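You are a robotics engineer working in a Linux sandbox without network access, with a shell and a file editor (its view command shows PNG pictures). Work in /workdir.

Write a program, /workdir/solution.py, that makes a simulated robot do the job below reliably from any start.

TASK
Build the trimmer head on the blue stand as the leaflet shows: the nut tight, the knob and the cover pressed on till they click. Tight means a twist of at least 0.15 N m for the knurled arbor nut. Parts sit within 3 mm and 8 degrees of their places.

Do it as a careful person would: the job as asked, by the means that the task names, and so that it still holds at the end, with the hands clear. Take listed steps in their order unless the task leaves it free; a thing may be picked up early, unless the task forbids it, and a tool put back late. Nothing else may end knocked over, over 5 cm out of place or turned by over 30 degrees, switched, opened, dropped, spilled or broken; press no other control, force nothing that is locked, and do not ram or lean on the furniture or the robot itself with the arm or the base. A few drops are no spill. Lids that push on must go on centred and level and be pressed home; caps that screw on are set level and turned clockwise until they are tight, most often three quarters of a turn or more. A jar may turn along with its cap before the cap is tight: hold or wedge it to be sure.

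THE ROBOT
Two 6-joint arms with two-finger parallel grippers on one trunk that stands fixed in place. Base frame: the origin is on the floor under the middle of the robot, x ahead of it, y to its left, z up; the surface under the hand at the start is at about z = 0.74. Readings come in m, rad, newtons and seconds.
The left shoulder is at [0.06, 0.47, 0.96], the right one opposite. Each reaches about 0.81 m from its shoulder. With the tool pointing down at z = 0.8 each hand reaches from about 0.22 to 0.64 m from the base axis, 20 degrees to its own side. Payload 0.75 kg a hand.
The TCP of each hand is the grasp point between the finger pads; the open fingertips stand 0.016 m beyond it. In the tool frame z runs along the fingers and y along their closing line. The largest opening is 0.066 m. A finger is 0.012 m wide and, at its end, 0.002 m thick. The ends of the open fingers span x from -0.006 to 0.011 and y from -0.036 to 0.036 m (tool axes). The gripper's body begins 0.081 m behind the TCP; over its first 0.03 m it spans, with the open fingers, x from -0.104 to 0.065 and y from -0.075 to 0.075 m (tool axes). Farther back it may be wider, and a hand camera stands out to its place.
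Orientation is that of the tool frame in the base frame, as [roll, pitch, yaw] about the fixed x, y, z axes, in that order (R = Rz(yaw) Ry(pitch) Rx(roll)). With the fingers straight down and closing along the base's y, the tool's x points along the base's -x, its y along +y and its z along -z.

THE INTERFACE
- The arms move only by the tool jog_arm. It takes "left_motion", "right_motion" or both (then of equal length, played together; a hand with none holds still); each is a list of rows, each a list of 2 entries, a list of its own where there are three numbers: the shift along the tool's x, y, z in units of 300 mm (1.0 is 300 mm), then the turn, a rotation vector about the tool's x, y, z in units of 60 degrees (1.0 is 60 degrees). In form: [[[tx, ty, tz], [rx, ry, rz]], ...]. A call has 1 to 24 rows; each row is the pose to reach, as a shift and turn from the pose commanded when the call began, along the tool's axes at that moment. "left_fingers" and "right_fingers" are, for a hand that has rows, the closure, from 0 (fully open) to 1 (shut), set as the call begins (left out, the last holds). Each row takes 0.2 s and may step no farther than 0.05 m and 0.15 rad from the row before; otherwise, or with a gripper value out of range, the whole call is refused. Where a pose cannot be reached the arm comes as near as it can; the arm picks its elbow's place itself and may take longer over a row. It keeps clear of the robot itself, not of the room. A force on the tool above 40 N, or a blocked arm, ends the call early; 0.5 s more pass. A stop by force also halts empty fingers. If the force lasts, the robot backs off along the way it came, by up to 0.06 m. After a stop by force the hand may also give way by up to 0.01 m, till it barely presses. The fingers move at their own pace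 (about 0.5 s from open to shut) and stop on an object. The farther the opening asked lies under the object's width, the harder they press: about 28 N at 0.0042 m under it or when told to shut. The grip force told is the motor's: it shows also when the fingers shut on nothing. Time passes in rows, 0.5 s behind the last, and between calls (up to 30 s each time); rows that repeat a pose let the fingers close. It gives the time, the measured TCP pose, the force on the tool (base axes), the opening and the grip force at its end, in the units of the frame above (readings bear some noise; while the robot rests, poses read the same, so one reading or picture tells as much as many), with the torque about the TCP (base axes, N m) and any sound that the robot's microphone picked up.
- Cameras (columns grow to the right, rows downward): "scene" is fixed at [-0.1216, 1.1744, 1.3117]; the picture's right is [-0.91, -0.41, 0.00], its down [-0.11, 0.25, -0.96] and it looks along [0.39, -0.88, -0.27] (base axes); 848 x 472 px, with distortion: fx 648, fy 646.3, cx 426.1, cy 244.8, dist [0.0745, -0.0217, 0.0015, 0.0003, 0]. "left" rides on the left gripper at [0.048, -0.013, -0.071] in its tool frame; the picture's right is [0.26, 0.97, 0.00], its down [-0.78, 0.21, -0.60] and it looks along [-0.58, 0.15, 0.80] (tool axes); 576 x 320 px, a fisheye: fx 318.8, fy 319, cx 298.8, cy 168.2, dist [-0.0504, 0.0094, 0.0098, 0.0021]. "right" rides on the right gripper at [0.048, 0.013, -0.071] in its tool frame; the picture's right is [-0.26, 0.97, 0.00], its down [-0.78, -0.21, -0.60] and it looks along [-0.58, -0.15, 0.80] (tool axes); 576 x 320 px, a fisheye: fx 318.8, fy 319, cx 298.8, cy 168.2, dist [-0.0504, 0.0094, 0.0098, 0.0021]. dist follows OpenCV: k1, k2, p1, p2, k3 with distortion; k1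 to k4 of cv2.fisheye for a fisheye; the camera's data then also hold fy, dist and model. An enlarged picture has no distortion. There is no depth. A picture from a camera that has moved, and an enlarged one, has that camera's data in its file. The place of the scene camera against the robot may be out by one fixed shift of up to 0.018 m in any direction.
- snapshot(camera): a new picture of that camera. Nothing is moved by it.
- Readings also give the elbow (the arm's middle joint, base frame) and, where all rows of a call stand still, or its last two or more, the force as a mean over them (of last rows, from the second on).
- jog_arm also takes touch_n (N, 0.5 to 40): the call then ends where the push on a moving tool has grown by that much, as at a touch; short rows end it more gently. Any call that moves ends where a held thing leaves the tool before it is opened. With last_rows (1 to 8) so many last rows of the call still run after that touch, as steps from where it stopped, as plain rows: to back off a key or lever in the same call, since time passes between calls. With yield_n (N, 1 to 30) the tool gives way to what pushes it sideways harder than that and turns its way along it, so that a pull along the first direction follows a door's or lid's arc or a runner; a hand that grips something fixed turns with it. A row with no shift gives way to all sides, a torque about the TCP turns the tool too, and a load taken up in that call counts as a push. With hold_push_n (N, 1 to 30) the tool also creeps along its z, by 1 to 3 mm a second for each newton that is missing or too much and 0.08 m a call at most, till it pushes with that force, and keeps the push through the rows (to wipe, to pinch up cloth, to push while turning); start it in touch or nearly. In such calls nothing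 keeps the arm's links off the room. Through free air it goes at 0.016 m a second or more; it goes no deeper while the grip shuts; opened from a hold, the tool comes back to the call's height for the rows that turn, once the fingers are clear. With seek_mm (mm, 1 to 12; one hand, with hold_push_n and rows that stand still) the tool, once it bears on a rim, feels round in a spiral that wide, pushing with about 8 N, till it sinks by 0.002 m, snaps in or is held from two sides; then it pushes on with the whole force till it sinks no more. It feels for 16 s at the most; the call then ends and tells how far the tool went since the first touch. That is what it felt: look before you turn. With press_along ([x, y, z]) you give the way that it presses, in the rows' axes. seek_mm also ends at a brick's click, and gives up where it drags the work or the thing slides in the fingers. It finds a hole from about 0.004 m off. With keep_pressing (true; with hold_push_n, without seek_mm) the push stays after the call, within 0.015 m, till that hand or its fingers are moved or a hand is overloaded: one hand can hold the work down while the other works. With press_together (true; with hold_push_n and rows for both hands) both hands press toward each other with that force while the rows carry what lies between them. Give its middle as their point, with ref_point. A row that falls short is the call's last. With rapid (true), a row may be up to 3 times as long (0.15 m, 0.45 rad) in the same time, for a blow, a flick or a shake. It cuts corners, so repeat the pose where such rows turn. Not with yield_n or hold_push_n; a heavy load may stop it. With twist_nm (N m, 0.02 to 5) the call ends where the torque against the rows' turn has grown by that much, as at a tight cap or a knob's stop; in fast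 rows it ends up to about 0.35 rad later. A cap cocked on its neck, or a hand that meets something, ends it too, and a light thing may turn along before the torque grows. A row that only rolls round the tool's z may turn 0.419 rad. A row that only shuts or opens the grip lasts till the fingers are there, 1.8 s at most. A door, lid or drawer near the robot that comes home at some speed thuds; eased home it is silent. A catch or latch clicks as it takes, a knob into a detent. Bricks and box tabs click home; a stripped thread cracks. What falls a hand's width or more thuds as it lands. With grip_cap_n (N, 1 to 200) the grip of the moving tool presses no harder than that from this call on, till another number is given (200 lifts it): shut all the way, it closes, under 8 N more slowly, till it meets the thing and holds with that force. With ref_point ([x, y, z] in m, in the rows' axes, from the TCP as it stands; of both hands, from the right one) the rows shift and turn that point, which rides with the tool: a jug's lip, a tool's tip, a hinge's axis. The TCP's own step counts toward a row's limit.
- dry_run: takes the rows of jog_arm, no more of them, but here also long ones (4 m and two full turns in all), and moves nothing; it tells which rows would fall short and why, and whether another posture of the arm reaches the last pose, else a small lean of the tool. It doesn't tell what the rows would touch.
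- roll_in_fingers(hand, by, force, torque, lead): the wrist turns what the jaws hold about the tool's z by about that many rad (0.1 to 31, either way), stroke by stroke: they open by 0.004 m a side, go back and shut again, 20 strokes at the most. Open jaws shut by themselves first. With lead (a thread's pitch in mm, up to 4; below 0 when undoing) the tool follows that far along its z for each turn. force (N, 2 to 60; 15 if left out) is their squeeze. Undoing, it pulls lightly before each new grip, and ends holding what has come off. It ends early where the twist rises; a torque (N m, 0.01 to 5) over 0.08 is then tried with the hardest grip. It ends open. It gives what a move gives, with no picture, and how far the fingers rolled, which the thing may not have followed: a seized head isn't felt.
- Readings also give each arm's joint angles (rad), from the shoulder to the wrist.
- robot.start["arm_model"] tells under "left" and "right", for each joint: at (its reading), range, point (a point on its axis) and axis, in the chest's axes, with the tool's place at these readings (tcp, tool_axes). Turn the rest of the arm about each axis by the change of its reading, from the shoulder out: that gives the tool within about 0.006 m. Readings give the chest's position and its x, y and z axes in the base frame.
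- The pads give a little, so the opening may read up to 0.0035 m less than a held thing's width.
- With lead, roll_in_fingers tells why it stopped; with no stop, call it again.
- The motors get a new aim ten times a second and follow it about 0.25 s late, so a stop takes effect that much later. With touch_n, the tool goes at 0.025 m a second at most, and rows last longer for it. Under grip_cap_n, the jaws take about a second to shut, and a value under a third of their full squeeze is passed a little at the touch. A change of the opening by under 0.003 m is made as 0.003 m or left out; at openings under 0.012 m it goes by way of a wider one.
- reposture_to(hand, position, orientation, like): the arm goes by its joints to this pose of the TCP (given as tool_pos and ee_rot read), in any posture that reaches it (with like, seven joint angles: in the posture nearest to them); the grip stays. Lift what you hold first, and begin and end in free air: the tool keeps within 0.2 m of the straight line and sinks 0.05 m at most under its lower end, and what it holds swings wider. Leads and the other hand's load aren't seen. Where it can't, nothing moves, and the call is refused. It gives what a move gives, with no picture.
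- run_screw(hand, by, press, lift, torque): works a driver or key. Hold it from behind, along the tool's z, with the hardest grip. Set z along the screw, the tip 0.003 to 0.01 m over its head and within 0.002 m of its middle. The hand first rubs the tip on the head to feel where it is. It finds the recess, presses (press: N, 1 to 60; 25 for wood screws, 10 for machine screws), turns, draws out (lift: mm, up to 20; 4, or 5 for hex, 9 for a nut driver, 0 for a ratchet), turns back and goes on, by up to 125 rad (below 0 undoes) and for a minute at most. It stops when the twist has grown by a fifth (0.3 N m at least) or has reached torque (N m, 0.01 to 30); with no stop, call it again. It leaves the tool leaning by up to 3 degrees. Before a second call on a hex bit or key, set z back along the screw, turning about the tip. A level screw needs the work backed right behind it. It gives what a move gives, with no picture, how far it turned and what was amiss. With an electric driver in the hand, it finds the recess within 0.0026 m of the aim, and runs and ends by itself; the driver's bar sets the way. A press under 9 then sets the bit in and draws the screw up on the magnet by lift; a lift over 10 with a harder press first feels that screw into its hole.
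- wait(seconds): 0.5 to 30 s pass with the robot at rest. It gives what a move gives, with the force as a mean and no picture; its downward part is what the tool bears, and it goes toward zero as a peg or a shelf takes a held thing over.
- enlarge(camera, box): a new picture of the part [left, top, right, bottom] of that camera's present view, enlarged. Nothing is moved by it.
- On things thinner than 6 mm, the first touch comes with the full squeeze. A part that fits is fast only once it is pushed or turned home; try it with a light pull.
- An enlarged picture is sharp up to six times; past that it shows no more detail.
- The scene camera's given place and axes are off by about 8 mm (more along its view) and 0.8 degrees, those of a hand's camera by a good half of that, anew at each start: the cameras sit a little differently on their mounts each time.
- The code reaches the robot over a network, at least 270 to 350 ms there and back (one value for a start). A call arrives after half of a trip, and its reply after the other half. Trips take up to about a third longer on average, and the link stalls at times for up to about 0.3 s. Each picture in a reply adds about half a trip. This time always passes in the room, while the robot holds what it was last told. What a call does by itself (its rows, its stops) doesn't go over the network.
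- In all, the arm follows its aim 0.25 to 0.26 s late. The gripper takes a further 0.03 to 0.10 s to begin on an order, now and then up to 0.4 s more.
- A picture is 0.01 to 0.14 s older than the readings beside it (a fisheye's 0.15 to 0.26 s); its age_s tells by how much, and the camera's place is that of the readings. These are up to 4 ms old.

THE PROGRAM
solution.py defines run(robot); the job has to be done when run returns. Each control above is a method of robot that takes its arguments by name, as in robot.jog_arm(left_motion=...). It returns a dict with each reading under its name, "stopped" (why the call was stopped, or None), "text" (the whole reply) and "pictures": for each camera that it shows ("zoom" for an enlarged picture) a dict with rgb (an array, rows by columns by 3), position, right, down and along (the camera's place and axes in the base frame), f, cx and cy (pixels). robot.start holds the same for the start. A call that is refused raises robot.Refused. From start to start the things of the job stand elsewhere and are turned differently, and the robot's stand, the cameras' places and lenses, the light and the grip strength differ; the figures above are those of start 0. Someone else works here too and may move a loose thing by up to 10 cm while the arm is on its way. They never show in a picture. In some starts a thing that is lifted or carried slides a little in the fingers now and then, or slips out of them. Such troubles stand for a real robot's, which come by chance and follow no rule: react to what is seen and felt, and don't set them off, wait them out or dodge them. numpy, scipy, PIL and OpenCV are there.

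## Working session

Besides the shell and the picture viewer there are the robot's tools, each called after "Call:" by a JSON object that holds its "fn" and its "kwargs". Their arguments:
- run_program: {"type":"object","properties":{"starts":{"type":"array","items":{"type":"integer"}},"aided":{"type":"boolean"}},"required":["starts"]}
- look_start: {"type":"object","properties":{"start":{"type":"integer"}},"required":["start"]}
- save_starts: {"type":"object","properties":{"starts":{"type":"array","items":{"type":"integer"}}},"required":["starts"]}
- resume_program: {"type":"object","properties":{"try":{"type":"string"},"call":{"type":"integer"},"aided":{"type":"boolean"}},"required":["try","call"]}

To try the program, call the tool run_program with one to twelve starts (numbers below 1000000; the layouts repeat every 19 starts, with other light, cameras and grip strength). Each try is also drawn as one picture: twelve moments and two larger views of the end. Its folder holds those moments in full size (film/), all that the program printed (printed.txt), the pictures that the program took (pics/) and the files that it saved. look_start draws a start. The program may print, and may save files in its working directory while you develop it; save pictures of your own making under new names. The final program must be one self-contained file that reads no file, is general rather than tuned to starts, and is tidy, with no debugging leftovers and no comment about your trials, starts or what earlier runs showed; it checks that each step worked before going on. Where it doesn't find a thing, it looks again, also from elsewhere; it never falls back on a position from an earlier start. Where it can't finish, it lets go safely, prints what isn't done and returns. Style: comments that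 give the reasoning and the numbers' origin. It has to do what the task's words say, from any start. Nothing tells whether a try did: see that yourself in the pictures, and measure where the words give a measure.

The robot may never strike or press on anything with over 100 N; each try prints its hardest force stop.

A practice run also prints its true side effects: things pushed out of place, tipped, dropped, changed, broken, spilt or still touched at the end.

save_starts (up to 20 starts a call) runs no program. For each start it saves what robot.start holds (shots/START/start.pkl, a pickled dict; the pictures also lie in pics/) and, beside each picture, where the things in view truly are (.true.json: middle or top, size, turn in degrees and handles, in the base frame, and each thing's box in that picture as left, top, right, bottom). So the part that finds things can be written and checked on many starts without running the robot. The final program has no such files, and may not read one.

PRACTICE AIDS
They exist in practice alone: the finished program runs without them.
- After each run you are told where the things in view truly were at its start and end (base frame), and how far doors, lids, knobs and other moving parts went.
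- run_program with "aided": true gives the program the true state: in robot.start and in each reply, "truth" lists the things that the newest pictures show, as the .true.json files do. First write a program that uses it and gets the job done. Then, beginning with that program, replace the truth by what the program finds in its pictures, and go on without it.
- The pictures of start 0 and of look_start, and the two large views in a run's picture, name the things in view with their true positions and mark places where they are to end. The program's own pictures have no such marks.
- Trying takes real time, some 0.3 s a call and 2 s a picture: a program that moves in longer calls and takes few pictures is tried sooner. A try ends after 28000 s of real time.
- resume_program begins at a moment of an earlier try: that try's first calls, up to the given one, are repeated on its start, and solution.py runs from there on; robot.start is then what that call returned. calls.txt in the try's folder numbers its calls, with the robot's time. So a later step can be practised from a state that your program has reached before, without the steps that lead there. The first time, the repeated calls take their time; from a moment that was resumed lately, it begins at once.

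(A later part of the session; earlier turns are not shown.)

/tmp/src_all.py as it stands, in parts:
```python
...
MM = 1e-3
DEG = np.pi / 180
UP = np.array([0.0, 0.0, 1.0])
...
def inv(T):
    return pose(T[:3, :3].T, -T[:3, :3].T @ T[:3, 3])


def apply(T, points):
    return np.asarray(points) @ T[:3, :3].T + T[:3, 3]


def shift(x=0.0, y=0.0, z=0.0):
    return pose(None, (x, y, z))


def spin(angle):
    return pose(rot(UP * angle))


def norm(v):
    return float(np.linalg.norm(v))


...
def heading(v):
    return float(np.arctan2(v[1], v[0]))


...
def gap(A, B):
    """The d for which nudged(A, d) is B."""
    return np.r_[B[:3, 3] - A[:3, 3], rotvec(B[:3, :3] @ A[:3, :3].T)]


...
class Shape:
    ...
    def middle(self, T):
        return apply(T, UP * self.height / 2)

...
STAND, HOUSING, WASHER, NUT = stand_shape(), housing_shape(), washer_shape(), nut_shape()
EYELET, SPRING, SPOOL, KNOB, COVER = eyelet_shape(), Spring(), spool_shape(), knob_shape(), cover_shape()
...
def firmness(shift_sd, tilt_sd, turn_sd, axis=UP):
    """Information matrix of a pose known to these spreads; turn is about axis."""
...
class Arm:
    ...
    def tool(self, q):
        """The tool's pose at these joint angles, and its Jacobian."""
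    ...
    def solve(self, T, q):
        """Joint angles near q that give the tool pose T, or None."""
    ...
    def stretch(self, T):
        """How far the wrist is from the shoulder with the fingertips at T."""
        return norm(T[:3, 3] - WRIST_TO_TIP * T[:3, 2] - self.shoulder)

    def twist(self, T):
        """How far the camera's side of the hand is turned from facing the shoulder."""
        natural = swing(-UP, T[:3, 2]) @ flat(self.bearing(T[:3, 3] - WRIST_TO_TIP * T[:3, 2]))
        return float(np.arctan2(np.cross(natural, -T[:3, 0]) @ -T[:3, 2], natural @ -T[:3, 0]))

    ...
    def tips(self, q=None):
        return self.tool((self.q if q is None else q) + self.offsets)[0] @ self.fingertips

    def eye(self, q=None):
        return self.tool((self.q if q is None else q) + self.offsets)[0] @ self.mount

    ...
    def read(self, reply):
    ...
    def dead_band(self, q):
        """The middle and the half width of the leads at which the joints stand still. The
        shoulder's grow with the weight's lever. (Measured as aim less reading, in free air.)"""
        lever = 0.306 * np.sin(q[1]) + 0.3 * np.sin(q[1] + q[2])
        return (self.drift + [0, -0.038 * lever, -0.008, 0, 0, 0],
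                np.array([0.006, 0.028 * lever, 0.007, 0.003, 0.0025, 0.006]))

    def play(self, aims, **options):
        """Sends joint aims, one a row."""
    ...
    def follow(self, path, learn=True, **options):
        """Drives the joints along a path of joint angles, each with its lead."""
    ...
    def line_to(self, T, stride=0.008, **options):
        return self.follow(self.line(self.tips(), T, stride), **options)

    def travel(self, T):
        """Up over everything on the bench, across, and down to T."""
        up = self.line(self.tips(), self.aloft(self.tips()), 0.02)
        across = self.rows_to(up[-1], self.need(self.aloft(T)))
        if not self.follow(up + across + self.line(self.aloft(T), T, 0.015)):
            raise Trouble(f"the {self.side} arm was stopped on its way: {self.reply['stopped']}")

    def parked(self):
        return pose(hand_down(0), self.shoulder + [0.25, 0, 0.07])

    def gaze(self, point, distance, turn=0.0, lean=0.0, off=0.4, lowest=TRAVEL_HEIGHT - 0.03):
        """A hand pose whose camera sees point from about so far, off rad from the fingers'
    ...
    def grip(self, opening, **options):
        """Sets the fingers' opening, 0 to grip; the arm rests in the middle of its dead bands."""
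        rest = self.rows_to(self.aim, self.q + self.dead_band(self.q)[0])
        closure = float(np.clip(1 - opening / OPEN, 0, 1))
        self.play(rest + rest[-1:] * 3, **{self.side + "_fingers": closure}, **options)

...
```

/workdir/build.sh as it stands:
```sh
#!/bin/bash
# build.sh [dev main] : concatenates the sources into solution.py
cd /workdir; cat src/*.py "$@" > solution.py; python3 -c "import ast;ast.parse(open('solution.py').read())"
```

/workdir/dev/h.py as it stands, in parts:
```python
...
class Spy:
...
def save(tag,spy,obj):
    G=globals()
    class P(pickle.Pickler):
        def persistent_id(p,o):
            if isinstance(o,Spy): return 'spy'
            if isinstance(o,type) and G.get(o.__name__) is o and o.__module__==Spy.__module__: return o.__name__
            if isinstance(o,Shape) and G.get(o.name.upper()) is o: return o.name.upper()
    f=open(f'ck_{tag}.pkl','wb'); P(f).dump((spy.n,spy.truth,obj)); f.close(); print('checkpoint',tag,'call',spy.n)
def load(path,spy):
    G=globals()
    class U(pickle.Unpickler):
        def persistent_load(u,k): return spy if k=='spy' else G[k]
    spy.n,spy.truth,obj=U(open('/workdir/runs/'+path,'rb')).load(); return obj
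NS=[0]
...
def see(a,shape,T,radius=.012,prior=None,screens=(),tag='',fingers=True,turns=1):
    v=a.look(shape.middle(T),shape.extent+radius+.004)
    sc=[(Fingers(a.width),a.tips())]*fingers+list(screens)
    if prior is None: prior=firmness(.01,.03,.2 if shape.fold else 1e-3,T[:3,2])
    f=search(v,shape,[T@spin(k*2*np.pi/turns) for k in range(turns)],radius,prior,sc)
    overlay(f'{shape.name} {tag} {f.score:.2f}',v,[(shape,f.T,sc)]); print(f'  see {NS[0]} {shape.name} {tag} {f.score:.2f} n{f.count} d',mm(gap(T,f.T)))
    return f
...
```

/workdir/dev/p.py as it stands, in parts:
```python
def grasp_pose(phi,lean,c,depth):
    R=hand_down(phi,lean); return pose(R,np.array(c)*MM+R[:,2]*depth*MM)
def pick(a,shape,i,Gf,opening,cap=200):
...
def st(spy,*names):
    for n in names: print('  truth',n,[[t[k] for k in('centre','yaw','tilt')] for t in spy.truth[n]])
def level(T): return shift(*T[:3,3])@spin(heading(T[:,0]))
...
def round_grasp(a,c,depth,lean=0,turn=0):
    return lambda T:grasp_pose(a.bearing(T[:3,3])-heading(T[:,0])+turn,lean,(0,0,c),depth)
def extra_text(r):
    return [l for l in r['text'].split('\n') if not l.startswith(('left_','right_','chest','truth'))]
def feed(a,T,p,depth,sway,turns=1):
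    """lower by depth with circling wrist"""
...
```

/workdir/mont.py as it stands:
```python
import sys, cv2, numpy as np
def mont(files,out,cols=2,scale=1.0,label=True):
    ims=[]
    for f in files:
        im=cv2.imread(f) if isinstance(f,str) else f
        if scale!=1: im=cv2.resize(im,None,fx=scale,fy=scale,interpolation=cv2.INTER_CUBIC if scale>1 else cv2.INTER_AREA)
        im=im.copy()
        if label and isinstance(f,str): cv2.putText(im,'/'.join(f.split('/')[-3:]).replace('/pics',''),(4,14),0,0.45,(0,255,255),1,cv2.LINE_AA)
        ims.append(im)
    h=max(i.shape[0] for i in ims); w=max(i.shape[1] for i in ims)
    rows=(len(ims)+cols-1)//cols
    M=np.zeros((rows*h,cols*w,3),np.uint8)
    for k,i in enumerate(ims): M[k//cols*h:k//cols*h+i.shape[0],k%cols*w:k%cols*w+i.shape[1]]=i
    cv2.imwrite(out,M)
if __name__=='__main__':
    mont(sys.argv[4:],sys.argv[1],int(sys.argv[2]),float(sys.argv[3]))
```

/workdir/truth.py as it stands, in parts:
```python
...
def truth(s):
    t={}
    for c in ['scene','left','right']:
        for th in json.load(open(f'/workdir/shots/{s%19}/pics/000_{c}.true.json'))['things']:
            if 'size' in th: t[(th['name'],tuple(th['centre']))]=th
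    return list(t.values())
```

```bash
cd /workdir
cat >> dev/p.py <<'EOF'
import contextlib
def quiet(): return contextlib.redirect_stdout(io.StringIO())
def place2(a,shape,H,S,entry,point=(0,0,0),short=.001):
    spy=a.robot; n=shape.fold if shape.fold>1 else 72
    T=min([S@spin(k*2*np.pi/n)@inv(H) for k in range(n)],key=lambda T:abs(a.twist(T))*.01+a.stretch(T))
    p=apply(H,np.array(point)*MM); err=lambda:T[:3,:3].T@(gap(T@shift(*p),a.tips()@shift(*p))[:3]*[1e3,1e3,0])+UP*gap(T@shift(*p),a.tips()@shift(*p))[2]*1e3
    a.travel(shift(z=entry+.004)@T); s=f'  {shape.name} stretch {a.stretch(T):.3f} %s'%err(); sway=.0012; turns=1; stuck=0
    for k in range(25):
        z=err()[2]; feed(a,T,p,.0028 if z>entry*1e3-6 or z<9 else .005,sway,turns); e=err()
        if z-e[2]<1: sway=min(sway+.001,.004); turns=3; stuck+=1
        else: turns=1; sway=.0012
        s+=' | %s %.1f'%(e,a.force[2])
        if e[2]<short*1e3 or stuck>3: break
    print(s); return T
def spot(a,shape,i=0,screens=()):
    T=a.robot.T(shape,i); a.travel(a.gaze(shape.middle(T),.17,off=.25)); return level(see(a,shape,T,.012,firmness(.005,.003,.1),screens).T)
EOF
cat > dev/m2.py <<'EOF'

def run(robot):
    spy=Spy(robot); arms=load('015_start10/ck_h2.pkl',spy); t0=time.time()
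    a=arms[0]
    B=spot(a,STAND,0,[(HOUSING,spy.T(HOUSING))])
    with quiet(): H=pick(a,WASHER,0,lambda T:grasp_pose(-7*DEG-heading(T[:,0]),0,(0,0,1.5),6),.046)
    place2(a,WASHER,H,B@shift(z=.035),.0165,short=.007); a.grip(.038)
    with quiet(): H=pick(a,NUT,0,lambda T:round_grasp(a,9,6)(T)@shift(.0027),.036)
    print('nut in tool',(a.fingertips@H)[:3,3]*1e3)
    T=place2(a,NUT,H,B@shift(z=.047),.0045)
    st(spy,'nut','washer'); print(time.time()-t0)
    save('n',spy,(arms,T,H,B))
    def axis(): 
        t=a.tool(a.q+a.offsets)[0]; return (apply(t,[0,0,.01])-B[:3,3])*1e3
    for k in range(4):
        aim=a.aim.copy(); a.play([aim+np.eye(6)[5]*.2*j for j in range(1,4)]); print('   q5 %.2f lead %.3f'%(a.q[5],a.aim[5]-a.q[5]),axis(),a.force,a.moment*100,a.width*1e3,a.reply['stopped'])
    def look():
        with quiet(): f=see(a,NUT,spy.T(NUT),.006)
        print('  nut z %.1f'%(f.T[2,3]*1e3-740),spy.truth['nut'][0]['yaw'],spy.truth['nut'][0]['centre'],'stand',spy.truth['stand'][0]['yaw'],'real %.0f'%(time.time()-t0),a.reply['time_s'])
    look()
    for k in range(6):
        a.read(spy.roll_in_fingers(hand=a.side,by=6.28,force=25,torque=.3,lead=1.5)); print(extra_text(a.reply),axis(),a.q[5],a.width); look()
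        if 'twist' in a.reply['text']: break
EOF
./build.sh dev/h.py dev/p.py dev/m2.py
```

```text
(no output)
```

Call:
{"fn": "resume_program", "kwargs": {"try": "015_start10", "call": 74, "aided": true}}

```text
start 10: the program ran to its end; ended at 240 s after 53 calls; force stops 0; side effects: none; picture: runs/022_start10/film.png
truly, at the start (base frame, m): arbor stand middle [0.382, 0.063, 0.766], turned 121.0 degrees; head housing middle [0.538, 0.391, 0.769], turned -120.0 degrees; line eyelet middle [0.553, 0.274, 0.759], turned -177.0 degrees; line eyelet middle [0.442, 0.269, 0.759], turned 147.0 degrees; clamp washer middle [0.414, 0.35, 0.758], turned -97.0 degrees; bump spring middle [0.352, -0.171, 0.763], turned 107.0 degrees; wound line spool middle [0.452, -0.118, 0.774], turned -97.0 degrees; knurled arbor nut middle [0.39, 0.239, 0.757], turned -138.0 degrees; bump knob middle [0.303, -0.246, 0.758], turned -172.0 degrees; head cover middle [0.439, -0.229, 0.761], turned -97.0 degrees; housing board middle [0.465, 0.283, 0.748], turned -97.0 degrees; spool board middle [0.41, -0.174, 0.744], turned -97.0 degrees
truly, at the end (base frame, m): arbor stand middle [0.383, 0.063, 0.766], turned 121.0 degrees; head housing middle [0.383, 0.063, 0.791], turned 120.0 degrees; line eyelet middle [0.553, 0.274, 0.759], turned -177.0 degrees; line eyelet middle [0.442, 0.269, 0.759], turned 147.0 degrees; clamp washer middle [0.382, 0.064, 0.776], turned -139.0 degrees; bump spring middle [0.352, -0.171, 0.763], turned 107.0 degrees; wound line spool middle [0.452, -0.118, 0.774], turned -97.0 degrees; knurled arbor nut middle [0.383, 0.063, 0.795], turned -159.0 degrees; bump knob middle [0.303, -0.246, 0.758], turned -172.0 degrees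; head cover middle [0.439, -0.229, 0.761], turned -97.0 degrees; spool board middle [0.41, -0.174, 0.744], turned -97.0 degrees; housing board middle [0.465, 0.283, 0.748], turned -97.0 degrees; trimmer head leaflet middle [0.699, -0.054, 0.873], turned -87.0 degrees; green work t-shirt middle [0.659, -0.488, 0.8], its own corners (two of the hem, then the upper outer ends) [[0.703, -0.409, 0.747], [0.681, -0.447, 0.746], [0.624, -0.409, 0.763], [0.641, -0.405, 0.746]], the middle of its top edge [0.649, -0.506, 0.841], 10% lying open
  see 1 stand  0.72 n286 d [ 2.4 -0.7  0.2  0.1 -0.  -0.7]
  washer stretch 0.523 [ 1.2 -1.8 20.2] | [ 0.6 -0.6 14.6] 1.8 | [-0.  -0.4 10.5] 1.1 | [0.2 0.1 6.5] 2.1
nut in tool [-1.5  0.  20.1]
  nut stretch 0.520 [ 1.  -2.5  8.4] | [1.6 0.2 3.4] 1.7 | [ 0.5  0.  -0.3] 5.6
  truth nut [[[0.382, 0.063, 0.795], -155.0, 0]]
  truth washer [[[0.382, 0.064, 0.776], -139.0, 0]]
76.13238763809204
checkpoint n call 110
   q5 0.57 lead 0.014 [-5.   1.9 56.4] [-2.5  2.5  6.8] [  6.   9. -21.] 17.7 None
   q5 1.18 lead 0.002 [-15.5  -3.3  54.9] [0.1 0.7 0.5] [-5.  0.  1.] 0.0 stopped in row 3 (left hand): the held thing left the tool; the commanded pose is now the measured one
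   q5 1.77 lead 0.012 [-17.7  -5.3  54.7] [-1.1  0.2 -0.7] [  1.   2. -11.] 0.0 None
   q5 2.37 lead 0.013 [-17.   -4.3  55. ] [-0.9  1.4 -0.5] [-6. -2. -7.] 0.0 None
  nut z 47.0 -159.0 [0.383, 0.063, 0.795] stand 121.0 real 86 223.2
['time_s: 225.9', 'fingers rolled: 0.0', 'strokes: 0', 'stopped: the jaws are shut, and hold nothing'] [-16.8  -3.8  55.2] 2.367980214394185 0.0
  nut z 47.0 -159.0 [0.383, 0.063, 0.795] stand 121.0 real 89 225.9
['time_s: 228.7', 'fingers rolled: 0.0', 'strokes: 0', 'stopped: the jaws are shut, and hold nothing'] [-16.8  -3.8  55.2] 2.367980214394185 0.0
  nut z 47.0 -159.0 [0.383, 0.063, 0.795] stand 121.0 real 92 228.7
['time_s: 231.5', 'fingers rolled: 0.0', 'strokes: 0', 'stopped: the jaws are shut, and hold nothing'] [-16.8  -3.8  55.2] 2.367980214394185 0.0
  nut z 47.0 -159.0 [0.383, 0.063, 0.795] stand 121.0 real 94 231.5
['time_s: 234.2', 'fingers rolled: 0.0', 'strokes: 0', 'stopped: the jaws are shut, and hold nothing'] [-16.8  -3.8  55.2] 2.367980214394185 0.0
  nut z 47.0 -159.0 [0.383, 0.063, 0.795] stand 121.0 real 97 234.2
['time_s: 237.0', 'fingers rolled: 0.0', 'strokes: 0', 'stopped: the jaws are shut, and hold nothing'] [-16.8  -3.8  55.2] 2.367980214394185 0.0
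  nut z 47.0 -159.0 [0.383, 0.063, 0.795] stand 121.0 real 99 237.0
['time_s: 239.7', 'fingers rolled: 0.0', 'strokes: 0', 'stopped: the jaws are shut, and hold nothing'] [-16.8  -3.9  55.2] 2.3680759736808663 0.0
  nut z 47.0 -159.0 [0.383, 0.063, 0.795] stand 121.0 real 102 239.7
```

```bash
cd /workdir && cat >> dev/p.py <<'EOF'
def centred(a,q,xy):
    q=q.copy()
    for _ in range(2):
        J=a.tool(q+a.offsets); tip=a.tips(q); Jp=J[1][:3]+np.cross(J[1][3:].T,tip[:3,3]-J[0][:3,3]).T
        q[[3,4]]+=np.linalg.solve(Jp[:2,[3,4]],xy[:2]-tip[:2,3])
    return q
EOF
cat > dev/m2.py <<'EOF'

def run(robot):
    spy=Spy(robot); arms,T,H,B=load('022_start10/ck_n.pkl',spy); t0=time.time()
    a=arms[0]; q=a.q; a.read(spy.wait(seconds=.5)); print((a.q-q)*1e3,a.width)
    def rel(): return apply(inv(a.tips()),B[:3,3]+.047*UP)*1e3
    def look():
        with quiet(): f=see(a,NUT,B@shift(z=.047),.004)
        print('  q5 %.2f lead %.3f'%(a.q[5],a.aim[5]-a.q[5]),rel(),a.force,a.moment*100,'%.1f'%(a.width*1e3),'| %d nut z %.1f'%(NS[0],f.T[2,3]*1e3-740),spy.truth['nut'][0]['yaw'],spy.truth['nut'][0]['tilt'],a.reply['stopped'] or '')
    look(); a.grip(.028); look()
    for k in range(2): a.follow([centred(a,a.q,B[:3,3])]*2); look()
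    a.grip(0); look()
    for sgn,step in (1,.05),(1,.05),(1,.05),(-1,.05),(-1,.05),(-1,.1),(1,.1),(1,.1),(1,.1),(1,.1),(1,.1),(1,.1):
        a.play([centred(a,a.q+np.eye(6)[5]*sgn*step*j,B[:3,3])+a.dead_band(a.q)[0] for j in range(1,5)]); look()
        if a.width<.01: break
EOF
./build.sh dev/h.py dev/p.py dev/m2.py
```

```text
(no output)
```

Call:
{"fn": "resume_program", "kwargs": {"try": "022_start10", "call": 110, "aided": true}}

```text
start 10: the program ran to its end; ended at 254 s after 34 calls; force stops 0; side effects: head nut is still touched; picture: runs/023_start10/film.png
truly, at the start (base frame, m): arbor stand middle [0.382, 0.063, 0.766], turned 121.0 degrees; head housing middle [0.538, 0.391, 0.769], turned -120.0 degrees; line eyelet middle [0.553, 0.274, 0.759], turned -177.0 degrees; line eyelet middle [0.442, 0.269, 0.759], turned 147.0 degrees; clamp washer middle [0.414, 0.35, 0.758], turned -97.0 degrees; bump spring middle [0.352, -0.171, 0.763], turned 107.0 degrees; wound line spool middle [0.452, -0.118, 0.774], turned -97.0 degrees; knurled arbor nut middle [0.39, 0.239, 0.757], turned -138.0 degrees; bump knob middle [0.303, -0.246, 0.758], turned -172.0 degrees; head cover middle [0.439, -0.229, 0.761], turned -97.0 degrees; housing board middle [0.465, 0.283, 0.748], turned -97.0 degrees; spool board middle [0.41, -0.174, 0.744], turned -97.0 degrees
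truly, at the end (base frame, m): arbor stand middle [0.382, 0.063, 0.766], turned 121.0 degrees; head housing middle [0.382, 0.063, 0.791], turned 119.0 degrees; line eyelet middle [0.553, 0.274, 0.759], turned -177.0 degrees; line eyelet middle [0.442, 0.269, 0.759], turned 147.0 degrees; clamp washer middle [0.382, 0.064, 0.776], turned -129.0 degrees; bump spring middle [0.352, -0.171, 0.763], turned 107.0 degrees; wound line spool middle [0.452, -0.118, 0.774], turned -97.0 degrees; knurled arbor nut middle [0.383, 0.063, 0.795], turned -62.0 degrees; bump knob middle [0.303, -0.246, 0.758], turned -172.0 degrees; head cover middle [0.439, -0.229, 0.761], turned -97.0 degrees; housing board middle [0.465, 0.283, 0.748], turned -97.0 degrees; spool board middle [0.41, -0.174, 0.744], turned -97.0 degrees; trimmer head leaflet middle [0.699, -0.054, 0.873], turned -87.0 degrees; green work t-shirt middle [0.659, -0.488, 0.8], its own corners (two of the hem, then the upper outer ends) [[0.703, -0.409, 0.747], [0.681, -0.447, 0.746], [0.624, -0.409, 0.763], [0.641, -0.405, 0.746]], the middle of its top edge [0.649, -0.506, 0.841], 10% lying open
[-0.1  0.1  0.1  1.2 -2.2 -0.5] 0.0184
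  q5 -0.02 lead -0.001 [-4.3  0.1  2.5] [ 0.4 -1.6  1. ] [-3.  6.  5.] 18.4 | 1 nut z 47.5 -156.0 0 
  q5 -0.02 lead -0.001 [-5.8 -0.3  2.1] [-0.8  1.4 -0.8] [-4. -1. -7.] 28.2 | 2 nut z 47.1 -156.0 0 
  q5 -0.02 lead 0.002 [-0.2  0.3  2.2] [ 1.1 -1.5 -0.7] [ 8. -1. -9.] 28.2 | 3 nut z 47.2 -156.0 0 
  q5 -0.02 lead 0.003 [0.9 0.1 2.2] [ 1.6 -2.9 -0.8] [7. 2. 3.] 28.2 | 4 nut z 47.2 -156.0 0 
  q5 -0.02 lead 0.001 [1.  0.2 2.2] [-0.5 -1.   0. ] [-7. -8.  4.] 18.5 | 5 nut z 47.3 -156.0 0 
  q5 0.17 lead 0.011 [0.7 0.3 2.1] [ 1.2 -3.1 -0.2] [  3.   9. -30.] 18.5 | 6 nut z 47.2 -153.0 0 
  q5 0.37 lead 0.009 [0.6 0.2 2.1] [ 1.6 -2.   0.5] [ -6.  -3. -20.] 18.9 | 7 nut z 47.2 -153.0 0 
  q5 0.55 lead 0.013 [0.7 0.1 2. ] [ 2.8 -4.2  0.5] [ -4.  -2. -16.] 18.5 | 8 nut z 47.2 -153.0 0 
  q5 0.37 lead -0.008 [0.7 0.3 1.9] [ 3.  -5.6  1.1] [ 3. 12. 11.] 18.5 | 9 nut z 47.1 -164.0 0 
  q5 0.17 lead -0.007 [0.8 0.2 1.8] [ 4.5 -5.3  2.4] [ 8. 15. 10.] 18.5 | 10 nut z 47.1 -175.0 0 
  q5 -0.21 lead -0.012 [ 0.8 -0.1  2. ] [ 2.  -3.  -0.4] [ 2. 15.  7.] 18.5 | 11 nut z 47.3 163.0 0 
  q5 0.18 lead 0.008 [ 0.8 -0.   1.9] [ 2.9 -5.2  1.2] [16. -6. -2.] 18.5 | 12 nut z 47.3 -175.0 0 
  q5 0.57 lead 0.010 [0.9 0.3 2. ] [ 4.2 -5.2  1.4] [-1.  7. -6.] 18.5 | 13 nut z 47.4 -152.0 0 
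  q5 0.96 lead 0.010 [0.7 0.1 2. ] [ 0.9 -1.1  1.6] [ -5.  -6. -11.] 18.5 | 14 nut z 47.4 -130.0 1 
  q5 1.36 lead 0.010 [0.7 0.4 2. ] [ 4.3 -3.   2. ] [-2. -1. -4.] 18.5 | 15 nut z 47.5 -108.0 2 
  q5 1.75 lead 0.007 [0.7 0.4 2.2] [ 1.9 -3.   2.2] [  0.  -3. -10.] 18.5 | 16 nut z 47.6 -85.0 2 
  q5 2.15 lead 0.004 [0.7 0.3 2.1] [ 1.1 -3.   0.8] [ 1.  0. -8.] 18.5 | 17 nut z 47.6 -62.0 2
```

```bash
cd /workdir && cat > dev/m2.py <<'EOF'

def run(robot):
    spy=Spy(robot); arms,T,H,B=load('022_start10/ck_n.pkl',spy); t0=time.time()
    a=arms[0]; q=a.q; a.read(spy.wait(seconds=.5)); print((a.q-q)*1e3,a.width)
    def rel(): return apply(inv(a.tips()),B[:3,3]+.047*UP)*1e3
    def look(pic=True):
        s=''
        if pic:
            with quiet(): f=see(a,NUT,B@shift(z=spy.T(NUT)[2,3]-.74),.004)
            s='| %d nut z %.1f %s'%(NS[0],f.T[2,3]*1e3-740,[spy.truth['nut'][0][k] for k in('yaw','tilt','centre')]+[spy.truth['stand'][0]['yaw']])
        print('  q5 %.2f lead %.3f'%(a.q[5],a.aim[5]-a.q[5]),rel(),a.force,a.moment*100,'%.1f'%(a.width*1e3),s,a.reply['stopped'] or '',a.reply.get('sound') or '')
    def roll(d,n): a.play([centred(a,a.q+np.eye(6)[5]*d*j/n,B[:3,3])+a.dead_band(a.q)[0] for j in range(1,n+1)])
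    tight=0
    for s in range(9):
        a.grip(.028); roll(2.5-a.q[5],40 if s else 20); roll(0,2); look()
        a.grip(0)
        for k in range(3):
            roll(-1.66,12); look(k==2 or a.moment[2]>.17)
            if a.moment[2]>.17: tight+=1
            if a.width<.01 or tight>2: return
EOF
./build.sh dev/h.py dev/p.py dev/m2.py
```

```text
(no output)
```

Call:
{"fn": "resume_program", "kwargs": {"try": "022_start10", "call": 110, "aided": true}}

```text
start 10: the program ran to its end; ended at 433 s after 89 calls; force stops 0; side effects: head washer is still touched; head nut is still touched; picture: runs/024_start10/film.png
truly, at the start (base frame, m): arbor stand middle [0.382, 0.063, 0.766], turned 121.0 degrees; head housing middle [0.538, 0.391, 0.769], turned -120.0 degrees; line eyelet middle [0.553, 0.274, 0.759], turned -177.0 degrees; line eyelet middle [0.442, 0.269, 0.759], turned 147.0 degrees; clamp washer middle [0.414, 0.35, 0.758], turned -97.0 degrees; bump spring middle [0.352, -0.171, 0.763], turned 107.0 degrees; wound line spool middle [0.452, -0.118, 0.774], turned -97.0 degrees; knurled arbor nut middle [0.39, 0.239, 0.757], turned -138.0 degrees; bump knob middle [0.303, -0.246, 0.758], turned -172.0 degrees; head cover middle [0.439, -0.229, 0.761], turned -97.0 degrees; housing board middle [0.465, 0.283, 0.748], turned -97.0 degrees; spool board middle [0.41, -0.174, 0.744], turned -97.0 degrees
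truly, at the end (base frame, m): arbor stand middle [0.382, 0.064, 0.766], turned 121.0 degrees; head housing middle [0.382, 0.063, 0.791], turned 119.0 degrees; line eyelet middle [0.553, 0.274, 0.759], turned -177.0 degrees; line eyelet middle [0.442, 0.269, 0.759], turned 147.0 degrees; clamp washer middle [0.381, 0.063, 0.776], turned -119.0 degrees; bump spring middle [0.352, -0.171, 0.763], turned 107.0 degrees; wound line spool middle [0.452, -0.118, 0.774], turned -97.0 degrees; knurled arbor nut middle [0.382, 0.064, 0.786], turned 171.0 degrees; bump knob middle [0.303, -0.246, 0.758], turned -172.0 degrees; head cover middle [0.439, -0.229, 0.761], turned -97.0 degrees; housing board middle [0.465, 0.283, 0.748], turned -97.0 degrees; spool board middle [0.41, -0.174, 0.744], turned -97.0 degrees; trimmer head leaflet middle [0.699, -0.054, 0.873], turned -87.0 degrees; green work t-shirt middle [0.659, -0.488, 0.8], its own corners (two of the hem, then the upper outer ends) [[0.703, -0.409, 0.747], [0.681, -0.447, 0.746], [0.624, -0.409, 0.763], [0.641, -0.405, 0.746]], the middle of its top edge [0.649, -0.506, 0.841], 10% lying open
nut z 43.5 [75.0, 0, [0.382, 0.063, 0.791], 121.0]  
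  q5 2.49 lead -0.000 [ 0.7  0.4 -3.5] [ 0.9 -1.6 -0.9] [-1. -5. -8.] 27.9 | 7 nut z 43.6 [75.0, 0, [0.382, 0.063, 0.791], 121.0]  
  q5 0.85 lead -0.011 [ 0.2 -0.1 -3.8] [-0.7 -0.3  0.4] [24.  4.  9.] 18.5   
  q5 -0.80 lead -0.008 [ 0.3  0.1 -3.8] [ 2.7 -6.3  3.8] [ 6. 33.  5.] 18.5   
  q5 -2.45 lead -0.008 [ 0.4 -0.1 -4.3] [ 0.7 -2.3  0.3] [ 4.  5. 11.] 18.5 | 8 nut z 42.3 [152.0, 0, [0.382, 0.063, 0.79], 121.0]  
  q5 2.50 lead -0.000 [ 0.6 -0.5 -5.3] [ 0.8 -0.9 -0.7] [ 4.  1. -8.] 28.6 | 9 nut z 42.1 [152.0, 0, [0.382, 0.063, 0.79], 121.0]  
  q5 0.85 lead -0.006 [-0.1 -0.3 -5.2] [ 0.4 -2.6  0. ] [15.  2. 11.] 19.0   
  q5 -0.80 lead -0.009 [-0.1  0.3 -5.7] [ 1.9 -4.1 -0.5] [ 6. 32.  8.] 18.9   
  q5 -2.45 lead -0.009 [ 0.6  0.4 -6. ] [ 0.1 -1.7  0.5] [ 1.  2. 12.] 19.0 | 10 nut z 41.2 [-134.0, 0, [0.382, 0.064, 0.789], 121.0]  
  q5 2.49 lead 0.002 [ 1.2 -1.  -7.2] [ 1.2 -0.3 -0.1] [6. 5. 6.] 28.1 | 11 nut z 41.1 [-134.0, 0, [0.382, 0.064, 0.789], 121.0]  
  q5 0.84 lead -0.006 [-0.  -0.4 -7.4] [ 2.9 -5.5  2.6] [27.  8.  6.] 18.7   
  q5 -0.81 lead -0.008 [-0.   0.6 -7.7] [ 2.  -2.5 -0.4] [-6. 27.  6.] 18.5   
  q5 -2.46 lead -0.009 [ 0.9  0.3 -8.4] [ 0.  -0.6 -0.2] [ 7.  4. 11.] 18.7 | 12 nut z 39.7 [-58.0, 0, [0.382, 0.064, 0.788], 121.0]  
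  q5 2.50 lead -0.001 [ 1.   0.3 -8.6] [ 0.3 -0.1  0.1] [-8.  4. -6.] 27.7 | 13 nut z 40.0 [-58.0, 0, [0.382, 0.064, 0.788], 121.0]  
  q5 0.85 lead -0.008 [-0.1 -0.6 -8.8] [ 0.9 -1.5 -0.2] [23.  4.  5.] 19.0   
  q5 -0.80 lead -0.008 [-0.2  0.5 -9.1] [ 2.2 -2.5  0.6] [ 1. 24.  7.] 18.9   
  q5 -2.44 lead -0.014 [ 0.6  0.6 -9.5] [ 1.2 -3.8 -0.1] [ 6.  1. 10.] 19.0 | 14 nut z 38.7 [14.0, 0, [0.382, 0.064, 0.787], 121.0]  
  q5 2.50 lead -0.001 [ 1.3 -0.2 -9.2] [-0.3  2.1 -0.6] [ 6. -5. -3.] 28.1 | 15 nut z 38.7 [14.0, 0, [0.382, 0.064, 0.787], 121.0]  
  q5 0.85 lead -0.009 [-0.3 -0.7 -9.3] [ 1.2 -2.3  0.3] [32.  3.  5.] 18.9   
  q5 -0.79 lead -0.016 [-0.5  0.4 -9.4] [ 0.4 -0.5  0.6] [-7. 13. 32.] 18.9 | 16 nut z 38.1 [-160.0, 0, [0.382, 0.064, 0.786], 121.0]  
  q5 -2.44 lead -0.011 [-0.5  0.7 -9.3] [-0.6 -1.9  1.3] [18.  2. 29.] 19.4 | 17 nut z 38.0 [-161.0, 0, [0.382, 0.064, 0.786], 121.0]  
  q5 2.50 lead -0.002 [-0.1  0.8 -9.2] [ 2.7 -2.4 -0.3] [10. -2.  2.] 28.2 | 18 nut z 37.9 [-161.0, 0, [0.382, 0.064, 0.786], 121.0]  
  q5 0.86 lead -0.022 [-0.4 -0.7 -9.4] [-0.5 -0.5  0.4] [17.  6. 36.] 19.0 | 19 nut z 38.1 [171.0, 0, [0.382, 0.064, 0.786], 121.0]
```

```bash
cd /workdir
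cat >> dev/p.py <<'EOF'
def screw(a,B,lookat):
    spy=a.robot; cw=np.sign(a.tool(a.q)[1][3:,5]@a.tips()[:3,2]); z=.047; tight=0
    def roll(to,dz,**k):
        d=to-a.q[5]; n=int(abs(d)/.42)+1; rate=-a.tool(a.q)[1][2,1]; mid,half=a.dead_band(a.q); e=np.eye(6)
        rows=[centred(a,a.q+(e[5]*d+e[1]*dz/rate)*j/n,B[:3,3])+mid+e[1]*half[1]*(dz>0) for j in range(1,n+1)]
        a.play(rows+rows[-1:],rapid=True,**k)
    for s in range(11):
        a.grip(.028); dz=a.tips()[2,3]-B[2,3]-z-.003; roll(-2.8*cw,dz if dz>.001 else 0)
        r0=apply(inv(a.tips()),B[:3,3]+z*UP)*1e3
        a.grip(0); roll(2.8*cw,0); z=max(z-.00133,.038)
        print('  stroke',r0,apply(inv(a.tips()),B[:3,3]+z*UP)*1e3,a.moment*100,'%.1f lead %.3f'%(a.width*1e3,a.aim[5]-a.q[5]),a.reply['stopped'] or '',a.reply['time_s'])
        if s>5: lookat(z)
        tight+=a.moment[2]>.17
        if tight>1 or a.width<.01: break
    a.grip(.028)
def push(a,steps,d=.004):
    T=a.tips()
    for k in range(1,steps+1):
        a.line_to(shift(z=-d*k)@T,learn=False); print('   push',(a.tips()[:3,3]-T[:3,3])*1e3,a.force,'%.1f'%(a.width*1e3),extra_text(a.reply)[2:])
        if a.force[2]>27 or a.reply['stopped'] or 'click' in a.reply['text']: break
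EOF
cat > dev/m2.py <<'EOF'

def run(robot):
    spy=Spy(robot); arms,T,H,B=load('022_start10/ck_n.pkl',spy); t0=time.time()
    a=arms[0]; q=a.q; a.read(spy.wait(seconds=.5))
    def lookat(z):
        with quiet(): f=see(a,NUT,B@shift(z=z),.004)
        print('   nut z %.1f %s'%(f.T[2,3]*1e3-740,spy.truth['nut'][0]['yaw']))
    screw(a,B,lookat)
    Ho=spot(a,HOUSING)
    for i in 0,1:
        j=int(np.argmax([norm(np.array(t['centre'])-B[:3,3]) for t in spy.truth['eyelet']]))
        Gf=lambda T:min([grasp_pose(k*np.pi/2,0,(0,0,12),5) for k in(1,-1)],key=lambda G:abs(a.twist(T@G)))
        H=pick(a,EYELET,j,Gf,.026)
        T=place2(a,EYELET,H,Ho@spin(i*np.pi)@shift(.0453,0,.0129),.0291)
        push(a,2,.003); a.grip(.017); a.line_to(shift(z=.045)@a.tips()); see(a,EYELET,T@H,.003,screens=[(HOUSING,Ho)]); st(spy,'eyelet')
    a.travel(a.parked()); a=arms[1]; save('e',spy,arms)
    Ho=spot(a,HOUSING)
    H=pick(a,SPRING,0,round_grasp(a,19,5,.4),.042); SPRING.fold=0
    T=place2(a,SPRING,H,Ho@shift(z=.005),.019,short=.004); push(a,2,.003); a.grip(.034); a.line_to(shift(z=.045)@a.tips()); see(a,SPRING,T@H,.003); st(spy,'spring')
    H=pick(a,SPOOL,0,round_grasp(a,33,5,.4),.054)
    T=place2(a,SPOOL,H,Ho@shift(z=.005),.037); push(a,3,.003); a.grip(.046); a.line_to(shift(z=.045)@a.tips()); Sp=see(a,SPOOL,T@H,.012).T; st(spy,'spool','spring')
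    Sp=see(a,SPOOL,spy.T(SPOOL),.008).T
    H=pick(a,KNOB,0,round_grasp(a,10,5,.4),.056)
    T=place2(a,KNOB,H,level(Sp)@shift(z=.0415),.0085); push(a,8,.003); a.grip(.048); a.line_to(shift(z=.045)@a.tips()); see(a,KNOB,T@H,.012); st(spy,'knob','spool')
    H=pick(a,COVER,0,round_grasp(a,18,4,.4),.066)
    T=place2(a,COVER,H,Ho@shift(z=.0336),.034); push(a,9,.003); a.grip(.062); a.line_to(shift(z=.045)@a.tips()); see(a,COVER,T@H,.012); st(spy,'cover','knob','spool')
    a.travel(a.parked())
EOF
./build.sh dev/h.py dev/p.py dev/m2.py
```

```text
(no output)
```

Call:
{"fn": "resume_program", "kwargs": {"try": "022_start10", "call": 110, "aided": true}}

```text
start 10: the program crashed; ended at 603 s after 170 calls; force stops 0; side effects: none; picture: runs/025_start10/film.png
truly, at the start (base frame, m): arbor stand middle [0.382, 0.063, 0.766], turned 121.0 degrees; head housing middle [0.538, 0.391, 0.769], turned -120.0 degrees; line eyelet middle [0.553, 0.274, 0.759], turned -177.0 degrees; line eyelet middle [0.442, 0.269, 0.759], turned 147.0 degrees; clamp washer middle [0.414, 0.35, 0.758], turned -97.0 degrees; bump spring middle [0.352, -0.171, 0.763], turned 107.0 degrees; wound line spool middle [0.452, -0.118, 0.774], turned -97.0 degrees; knurled arbor nut middle [0.39, 0.239, 0.757], turned -138.0 degrees; bump knob middle [0.303, -0.246, 0.758], turned -172.0 degrees; head cover middle [0.439, -0.229, 0.761], turned -97.0 degrees; housing board middle [0.465, 0.283, 0.748], turned -97.0 degrees; spool board middle [0.41, -0.174, 0.744], turned -97.0 degrees
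truly, at the end (base frame, m): arbor stand middle [0.373, 0.073, 0.766], turned 112.0 degrees; head housing middle [0.373, 0.073, 0.791], turned 110.0 degrees; line eyelet middle [0.357, 0.115, 0.793], turned -70.0 degrees; line eyelet middle [0.389, 0.03, 0.793], turned 110.0 degrees; clamp washer middle [0.373, 0.074, 0.776], turned -138.0 degrees; knurled arbor nut middle [0.373, 0.073, 0.786], turned -174.0 degrees; bump knob middle [0.303, -0.246, 0.758], turned -172.0 degrees; head cover middle [0.439, -0.229, 0.761], turned -97.0 degrees; spool board middle [0.41, -0.174, 0.744], turned -97.0 degrees; housing board middle [0.465, 0.283, 0.748], turned -97.0 degrees; small laundry basket middle [0.654, -0.495, 0.785], turned -97.0 degrees; trimmer head leaflet middle [0.699, -0.054, 0.873], turned -87.0 degrees; green work t-shirt middle [0.659, -0.488, 0.8], its own corners (two of the hem, then the upper outer ends) [[0.703, -0.409, 0.747], [0.681, -0.447, 0.746], [0.624, -0.409, 0.763], [0.641, -0.405, 0.746]], the middle of its top edge [0.649, -0.506, 0.841], 10% lying open
.0, 0]]
  see 17 spool  0.79 n447 d [ 4.2 -0.3 -1.2 -0.1  0.2  0. ]
  see 18 spool  0.81 n436 d [ 0.1  0.5 -0.3 -0.1 -0.1  0. ]
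  grasp miss [ 0.2  0.4 -0.2  0.4 -0.1 -0.4]
  [246] grip tip [ 457.9 -116.1  775.5] lead [ 6.5  1.8 13.3] F [-1.2  0.   0.4] M [  4. -15.   1.] w 36.6 32.6  
  [247] up tip [ 457.4 -118.6  822.2] lead [ 8.7  4.8 24.3] F [ 0.9 -0.8 -4.6] M [ 4. -6.  0.] w 36.6 33.5  
  see 19 spool held 0.80 n381 d [ 0.1 -0.  -0.3  0.1  0.   0. ]
  spool stretch 0.546 [-0.3  2.4 41.2] | [ 1.5  0.8 34.1] -0.3 | [ 1.9 -0.9 28.5] 1.4 | [ 0.5 -0.9 22.1] 1.3 | [ 1.9 -0.6 13.6] 0.1 | [ 1.4 -0.4  6.8] 0.6 | [-0.4 -0.3  7. ] 5.6 | [-2.2 -0.6  7.9] 5.7 | [-3.1 -0.4  8.4] 7.2 | [-2.3  0.1  7.8] 5.4
   push [ 0.9  0.1 -0. ] [-1.6 -1.7  3.6] 36.6 []
   push [ 1.4  0.9 -0.3] [-1.9 -2.3  7.1] 36.6 []
   push [ 1.5  1.2 -0.3] [-1.2 -2.7 10.7] 36.6 []
  see 20 spool  0.83 n443 d [ 2.   2.   6.4 -0.1  0.1 -0. ]
  truth spool [[[0.375, 0.075, 0.807], -79.0, 0]]
  truth spring [[[0.374, 0.074, 0.792], 131.0, 0]]
  see 21 spool  0.83 n442 d [ 2.4 -0.6 -0.8 -0.1  0.2 -0. ]
  see 22 knob  0.33 n179 d [ 5.6 -3.6  1.   0.1 -0.1  0. ]
  see 23 knob  0.25 n162 d [-0.1 -0.1 -0.5 -0.2 -0.4 -0. ]
  see 24 knob  0.35 n179 d [ 5.5 -3.5  1.  -0.2 -0.3  0. ]
  see 25 knob  0.28 n157 d [ 0.3 -0.4 -1.1 -0.2 -0.2  0. ]
  see 26 knob  0.38 n178 d [ 6.1 -2.7 -1.2  0.2  1.   0. ]
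  see 27 knob  0.29 n157 d [ 1.3 -0.2 -0.9 -0.1  0.   0. ]
Traceback (most recent call last):
  File "solution.py", line 1064, in run
    H=pick(a,KNOB,0,round_grasp(a,10,5,.4),.056)
  File "solution.py", line 953, in pick
    a.line_to(shift(z=.008)@T@G); a.line_up(T@G,play=.7*MM,tries=3); a.line_to(T@G); print('  grasp miss',mm(gap(T@G,a.tips())))
    ~~~~~~~~~^^^^^^^^^^^^^^^^^^^
  File "solution.py", line 735, in line_to
    return self.follow(self.line(self.tips(), T, stride), **options)
                       ~~~~~~~~~^^^^^^^^^^^^^^^^^^^^^^^^
  File "solution.py", line 732, in line
    return [q for q in path if q is not None] + [self.need(end)]
                                                 ~~~~~~~~~^^^^^
  File "solution.py", line 715, in need
    raise Trouble(f"the {self.side} arm does not reach {np.round(T[:3, 3], 3)}")
<run_path>.Trouble: the right arm does not reach [ 0.3 -0.2  0.8]
```

```bash
cd /workdir && head -62 runs/025_start10/printed.txt | cut -c1-420 | grep -v "grasp miss\| up tip"; python3 mont.py v/a.png 4 0.5 runs/025_start10/o_0{07,08,12,15,16,21,22,23}.jpg
```

```text
  stroke [ 0.1 -0.9  2.4] [ 0.6 -0.   2.7] [-1.  2. 12.] 18.5 lead -0.013  227.7
  stroke [0.8 0.4 1.7] [ 1.3 -0.3  2.3] [ 7.  8. 13.] 18.5 lead -0.008  238.5
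  stroke [ 1.2 -0.6  2.1] [ 1.6 -0.4  2.9] [ 1.  8. 10.] 18.7 lead -0.009  249.5
  stroke [ 1.3 -0.2  1.9] [ 1.4 -0.2  2.6] [-5. -2.  9.] 18.7 lead -0.010  260.4
  stroke [0.  0.1 1.7] [ 0.4 -0.4  2.3] [-2.  1. 10.] 18.5 lead -0.007  271.3
  stroke [0.1 1.1 2.1] [ 0.  -0.3  2.8] [-10.   0.  13.] 18.5 lead -0.005  282.1
  stroke [-0.3  1.1  1.7] [ 0.4 -0.2  2.8] [-7.  1. 33.] 18.5 lead -0.017  293.0
   nut z 38.1 -163.0
  stroke [0.4 0.4 3.1] [12.3  3.2  4. ] [ 0.  7. -7.] 0.0 lead 0.002 stopped in row 10 (left hand): the held thing left the tool; the commanded pose is now the measured one 304.0
   nut z 34.3 -174.0
  see 3 housing  0.70 n439 d [ 2.7 -0.8 -0.2  0.1  0.1  0.7]
  see 4 eyelet  0.78 n254 d [ 1.1  1.4 -0.5  0.2  0.1  0.7]
  see 5 eyelet  0.81 n251 d [ 0.1 -1.   0.   0.  -0.1 -0. ]
  [157] grip tip [553.7 274.9 754.5] lead [ 6.8 -1.8 16.9] F [ 0.1  0.8 -0.8] M [-3.  3. -3.] w 8.8 32.9  
  see 6 eyelet held 0.84 n150 d [-0.   1.1  0.2  0.4  0.  -0.2]
  eyelet stretch 0.467 [ 0.3  1.2 33.3] | [ 1.5  0.6 29.9] 1.8 | [-0.1  1.2 25.8] 2.8 | [-0.1  0.9 22.4] 0.8 | [-0.   0.9 16.6] 1.2 | [-0.   0.4 11.2] 1.9 | [0.1 0.4 6.1] 2.2 | [-0.1  0.2  3.4] 1.8 | [ 0.1 -0.1  1.1] 0.9 | [-0.1 -0.4 -0.1] 7.2
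   push [-0.  0. -0.] [-0.5  0.9  6.6] 8.8 []
   push [ 0.2 -0.1  0. ] [-2.   2.4 12.4] 8.8 []
  see 7 eyelet  0.72 n220 d [ 0.5  0.4 -1.1  1.  -0.2  0.5]
  truth eyelet [[[0.358, 0.115, 0.793], -70.0, 0], [[0.442, 0.269, 0.759], 147.0, 0]]
  see 8 eyelet  0.78 n254 d [ 0.6  0.2 -1.1  0.3  0.1  0.9]
  see 9 eyelet  0.82 n251 d [ 0.1  0.3  0.6 -0.1 -0.  -0.1]
  [186] grip tip [441.6 269.7 755.1] lead [ 7.4 -1.9 11.9] F [-1.4  2.2  0.3] M [-2.  3.  0.] w 8.8 33.0  
  see 10 eyelet held 0.85 n148 d [ 0.   0.  -0.3 -0.5  0.   0.4]
  eyelet stretch 0.554 [ 1.5 -1.8 33.2] | [ 0.8  0.9 28.1] 2.6 | [-0.2  0.7 24.2] 0.4 | [-0.1  0.6 20.8] -0.4 | [-0.1  0.6 15.2] 0.1 | [0.  0.4 9.5] 1.0 | [-0.2  0.3  3.2] 0.7 | [-0.2  0.2  1.5] 5.5 | [-0.5 -0.3  1.6] 6.1 | [-0.7 -0.2  1.5] 7.4 | [-0.6 -0.4  1.5] 6.6 | [-0.7 -0.7  1.3] 8.6
   push [0. 0. 0.] [-0.5  1.2  7.9] 8.8 []
   push [ 0.  -0.1  0. ] [-2.   0.6  8.4] 8.8 []
  see 11 eyelet  0.67 n199 d [ 0.9  0.1 -0.5  0.1 -0.1 -0.3]
  truth eyelet [[[0.357, 0.115, 0.793], -70.0, 0], [[0.389, 0.03, 0.793], 110.0, 0]]
checkpoint e call 207
  see 12 housing  0.57 n540 d [ 2.5 -0.6 -0.1 -0.1  0.1  1.2]
  see 13 spring  0.72 n197 d [  5.2  -1.1   0.4  -0.   -0.3 130.2]
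  see 14 spring  0.59 n226 d [ 0.1  0.3  0.1  0.2 -0.1 -1.7]
  [220] grip tip [ 359.3 -171.2  763.1] lead [3.1 3.1 7.5] F [1.5 0.3 0.3] M [-2.  4.  0.] w 25.7 33.0  
  see 15 spring held 0.55 n235 d [ 0.1  0.2  0.9 -0.5  0.5 -2.4]
  spring stretch 0.543 [ 0.9  3.5 22.3] | [ 1.  -0.  16.9] 1.5 | [ 1.3  0.5 12.5] 2.2 | [1.2 0.1 4.9] 0.7 | [-0.6 -0.2  5.6] 4.6 | [-1.3 -0.3  5.5] 6.0 | [-1.7  0.2  5.4] 7.6 | [-2.2  0.1  5.6] 7.7
   push [-0.   0.2 -0. ] [-1.9 -3.2  8.2] 25.3 []
   push [-0.   0.4 -0.1] [-2.2 -2.1 12.8] 25.3 []
  see 16 spring  0.40 n236 d [ 1.2  2.1  2.1  0.5 -0.7 -0. ]
  truth spring [[[0.374, 0.074, 0.792], 129.0, 0]]
  see 17 spool  0.79 n447 d [ 4.2 -0.3 -1.2 -0.1  0.2  0. ]
  see 18 spool  0.81 n436 d [ 0.1  0.5 -0.3 -0.1 -0.1  0. ]
  [246] grip tip [ 457.9 -116.1  775.5] lead [ 6.5  1.8 13.3] F [-1.2  0.   0.4] M [  4. -15.   1.] w 36.6 32.6  
  see 19 spool held 0.80 n381 d [ 0.1 -0.  -0.3  0.1  0.   0. ]
  spool stretch 0.546 [-0.3  2.4 41.2] | [ 1.5  0.8 34.1] -0.3 | [ 1.9 -0.9 28.5] 1.4 | [ 0.5 -0.9 22.1] 1.3 | [ 1.9 -0.6 13.6] 0.1 | [ 1.4 -0.4  6.8] 0.6 | [-0.4 -0.3  7. ] 5.6 | [-2.2 -0.6  7.9] 5.7 | [-3.1 -0.4  8.4] 7.2 | [-2.3  0.1  7.8] 5.4
   push [ 0.9  0.1 -0. ] [-1.6 -1.7  3.6] 36.6 []
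   push [ 1.4  0.9 -0.3] [-1.9 -2.3  7.1] 36.6 []
   push [ 1.5  1.2 -0.3] [-1.2 -2.7 10.7] 36.6 []
  see 20 spool  0.83 n443 d [ 2.   2.   6.4 -0.1  0.1 -0. ]
  truth spool [[[0.375, 0.075, 0.807], -79.0, 0]]
  truth spring [[[0.374, 0.074, 0.792], 131.0, 0]]
  see 21 spool  0.83 n442 d [ 2.4 -0.6 -0.8 -0.1  0.2 -0. ]
  see 22 knob  0.33 n179 d [ 5.6 -3.6  1.   0.1 -0.1  0. ]
  see 23 knob  0.25 n162 d [-0.1 -0.1 -0.5 -0.2 -0.4 -0. ]
```

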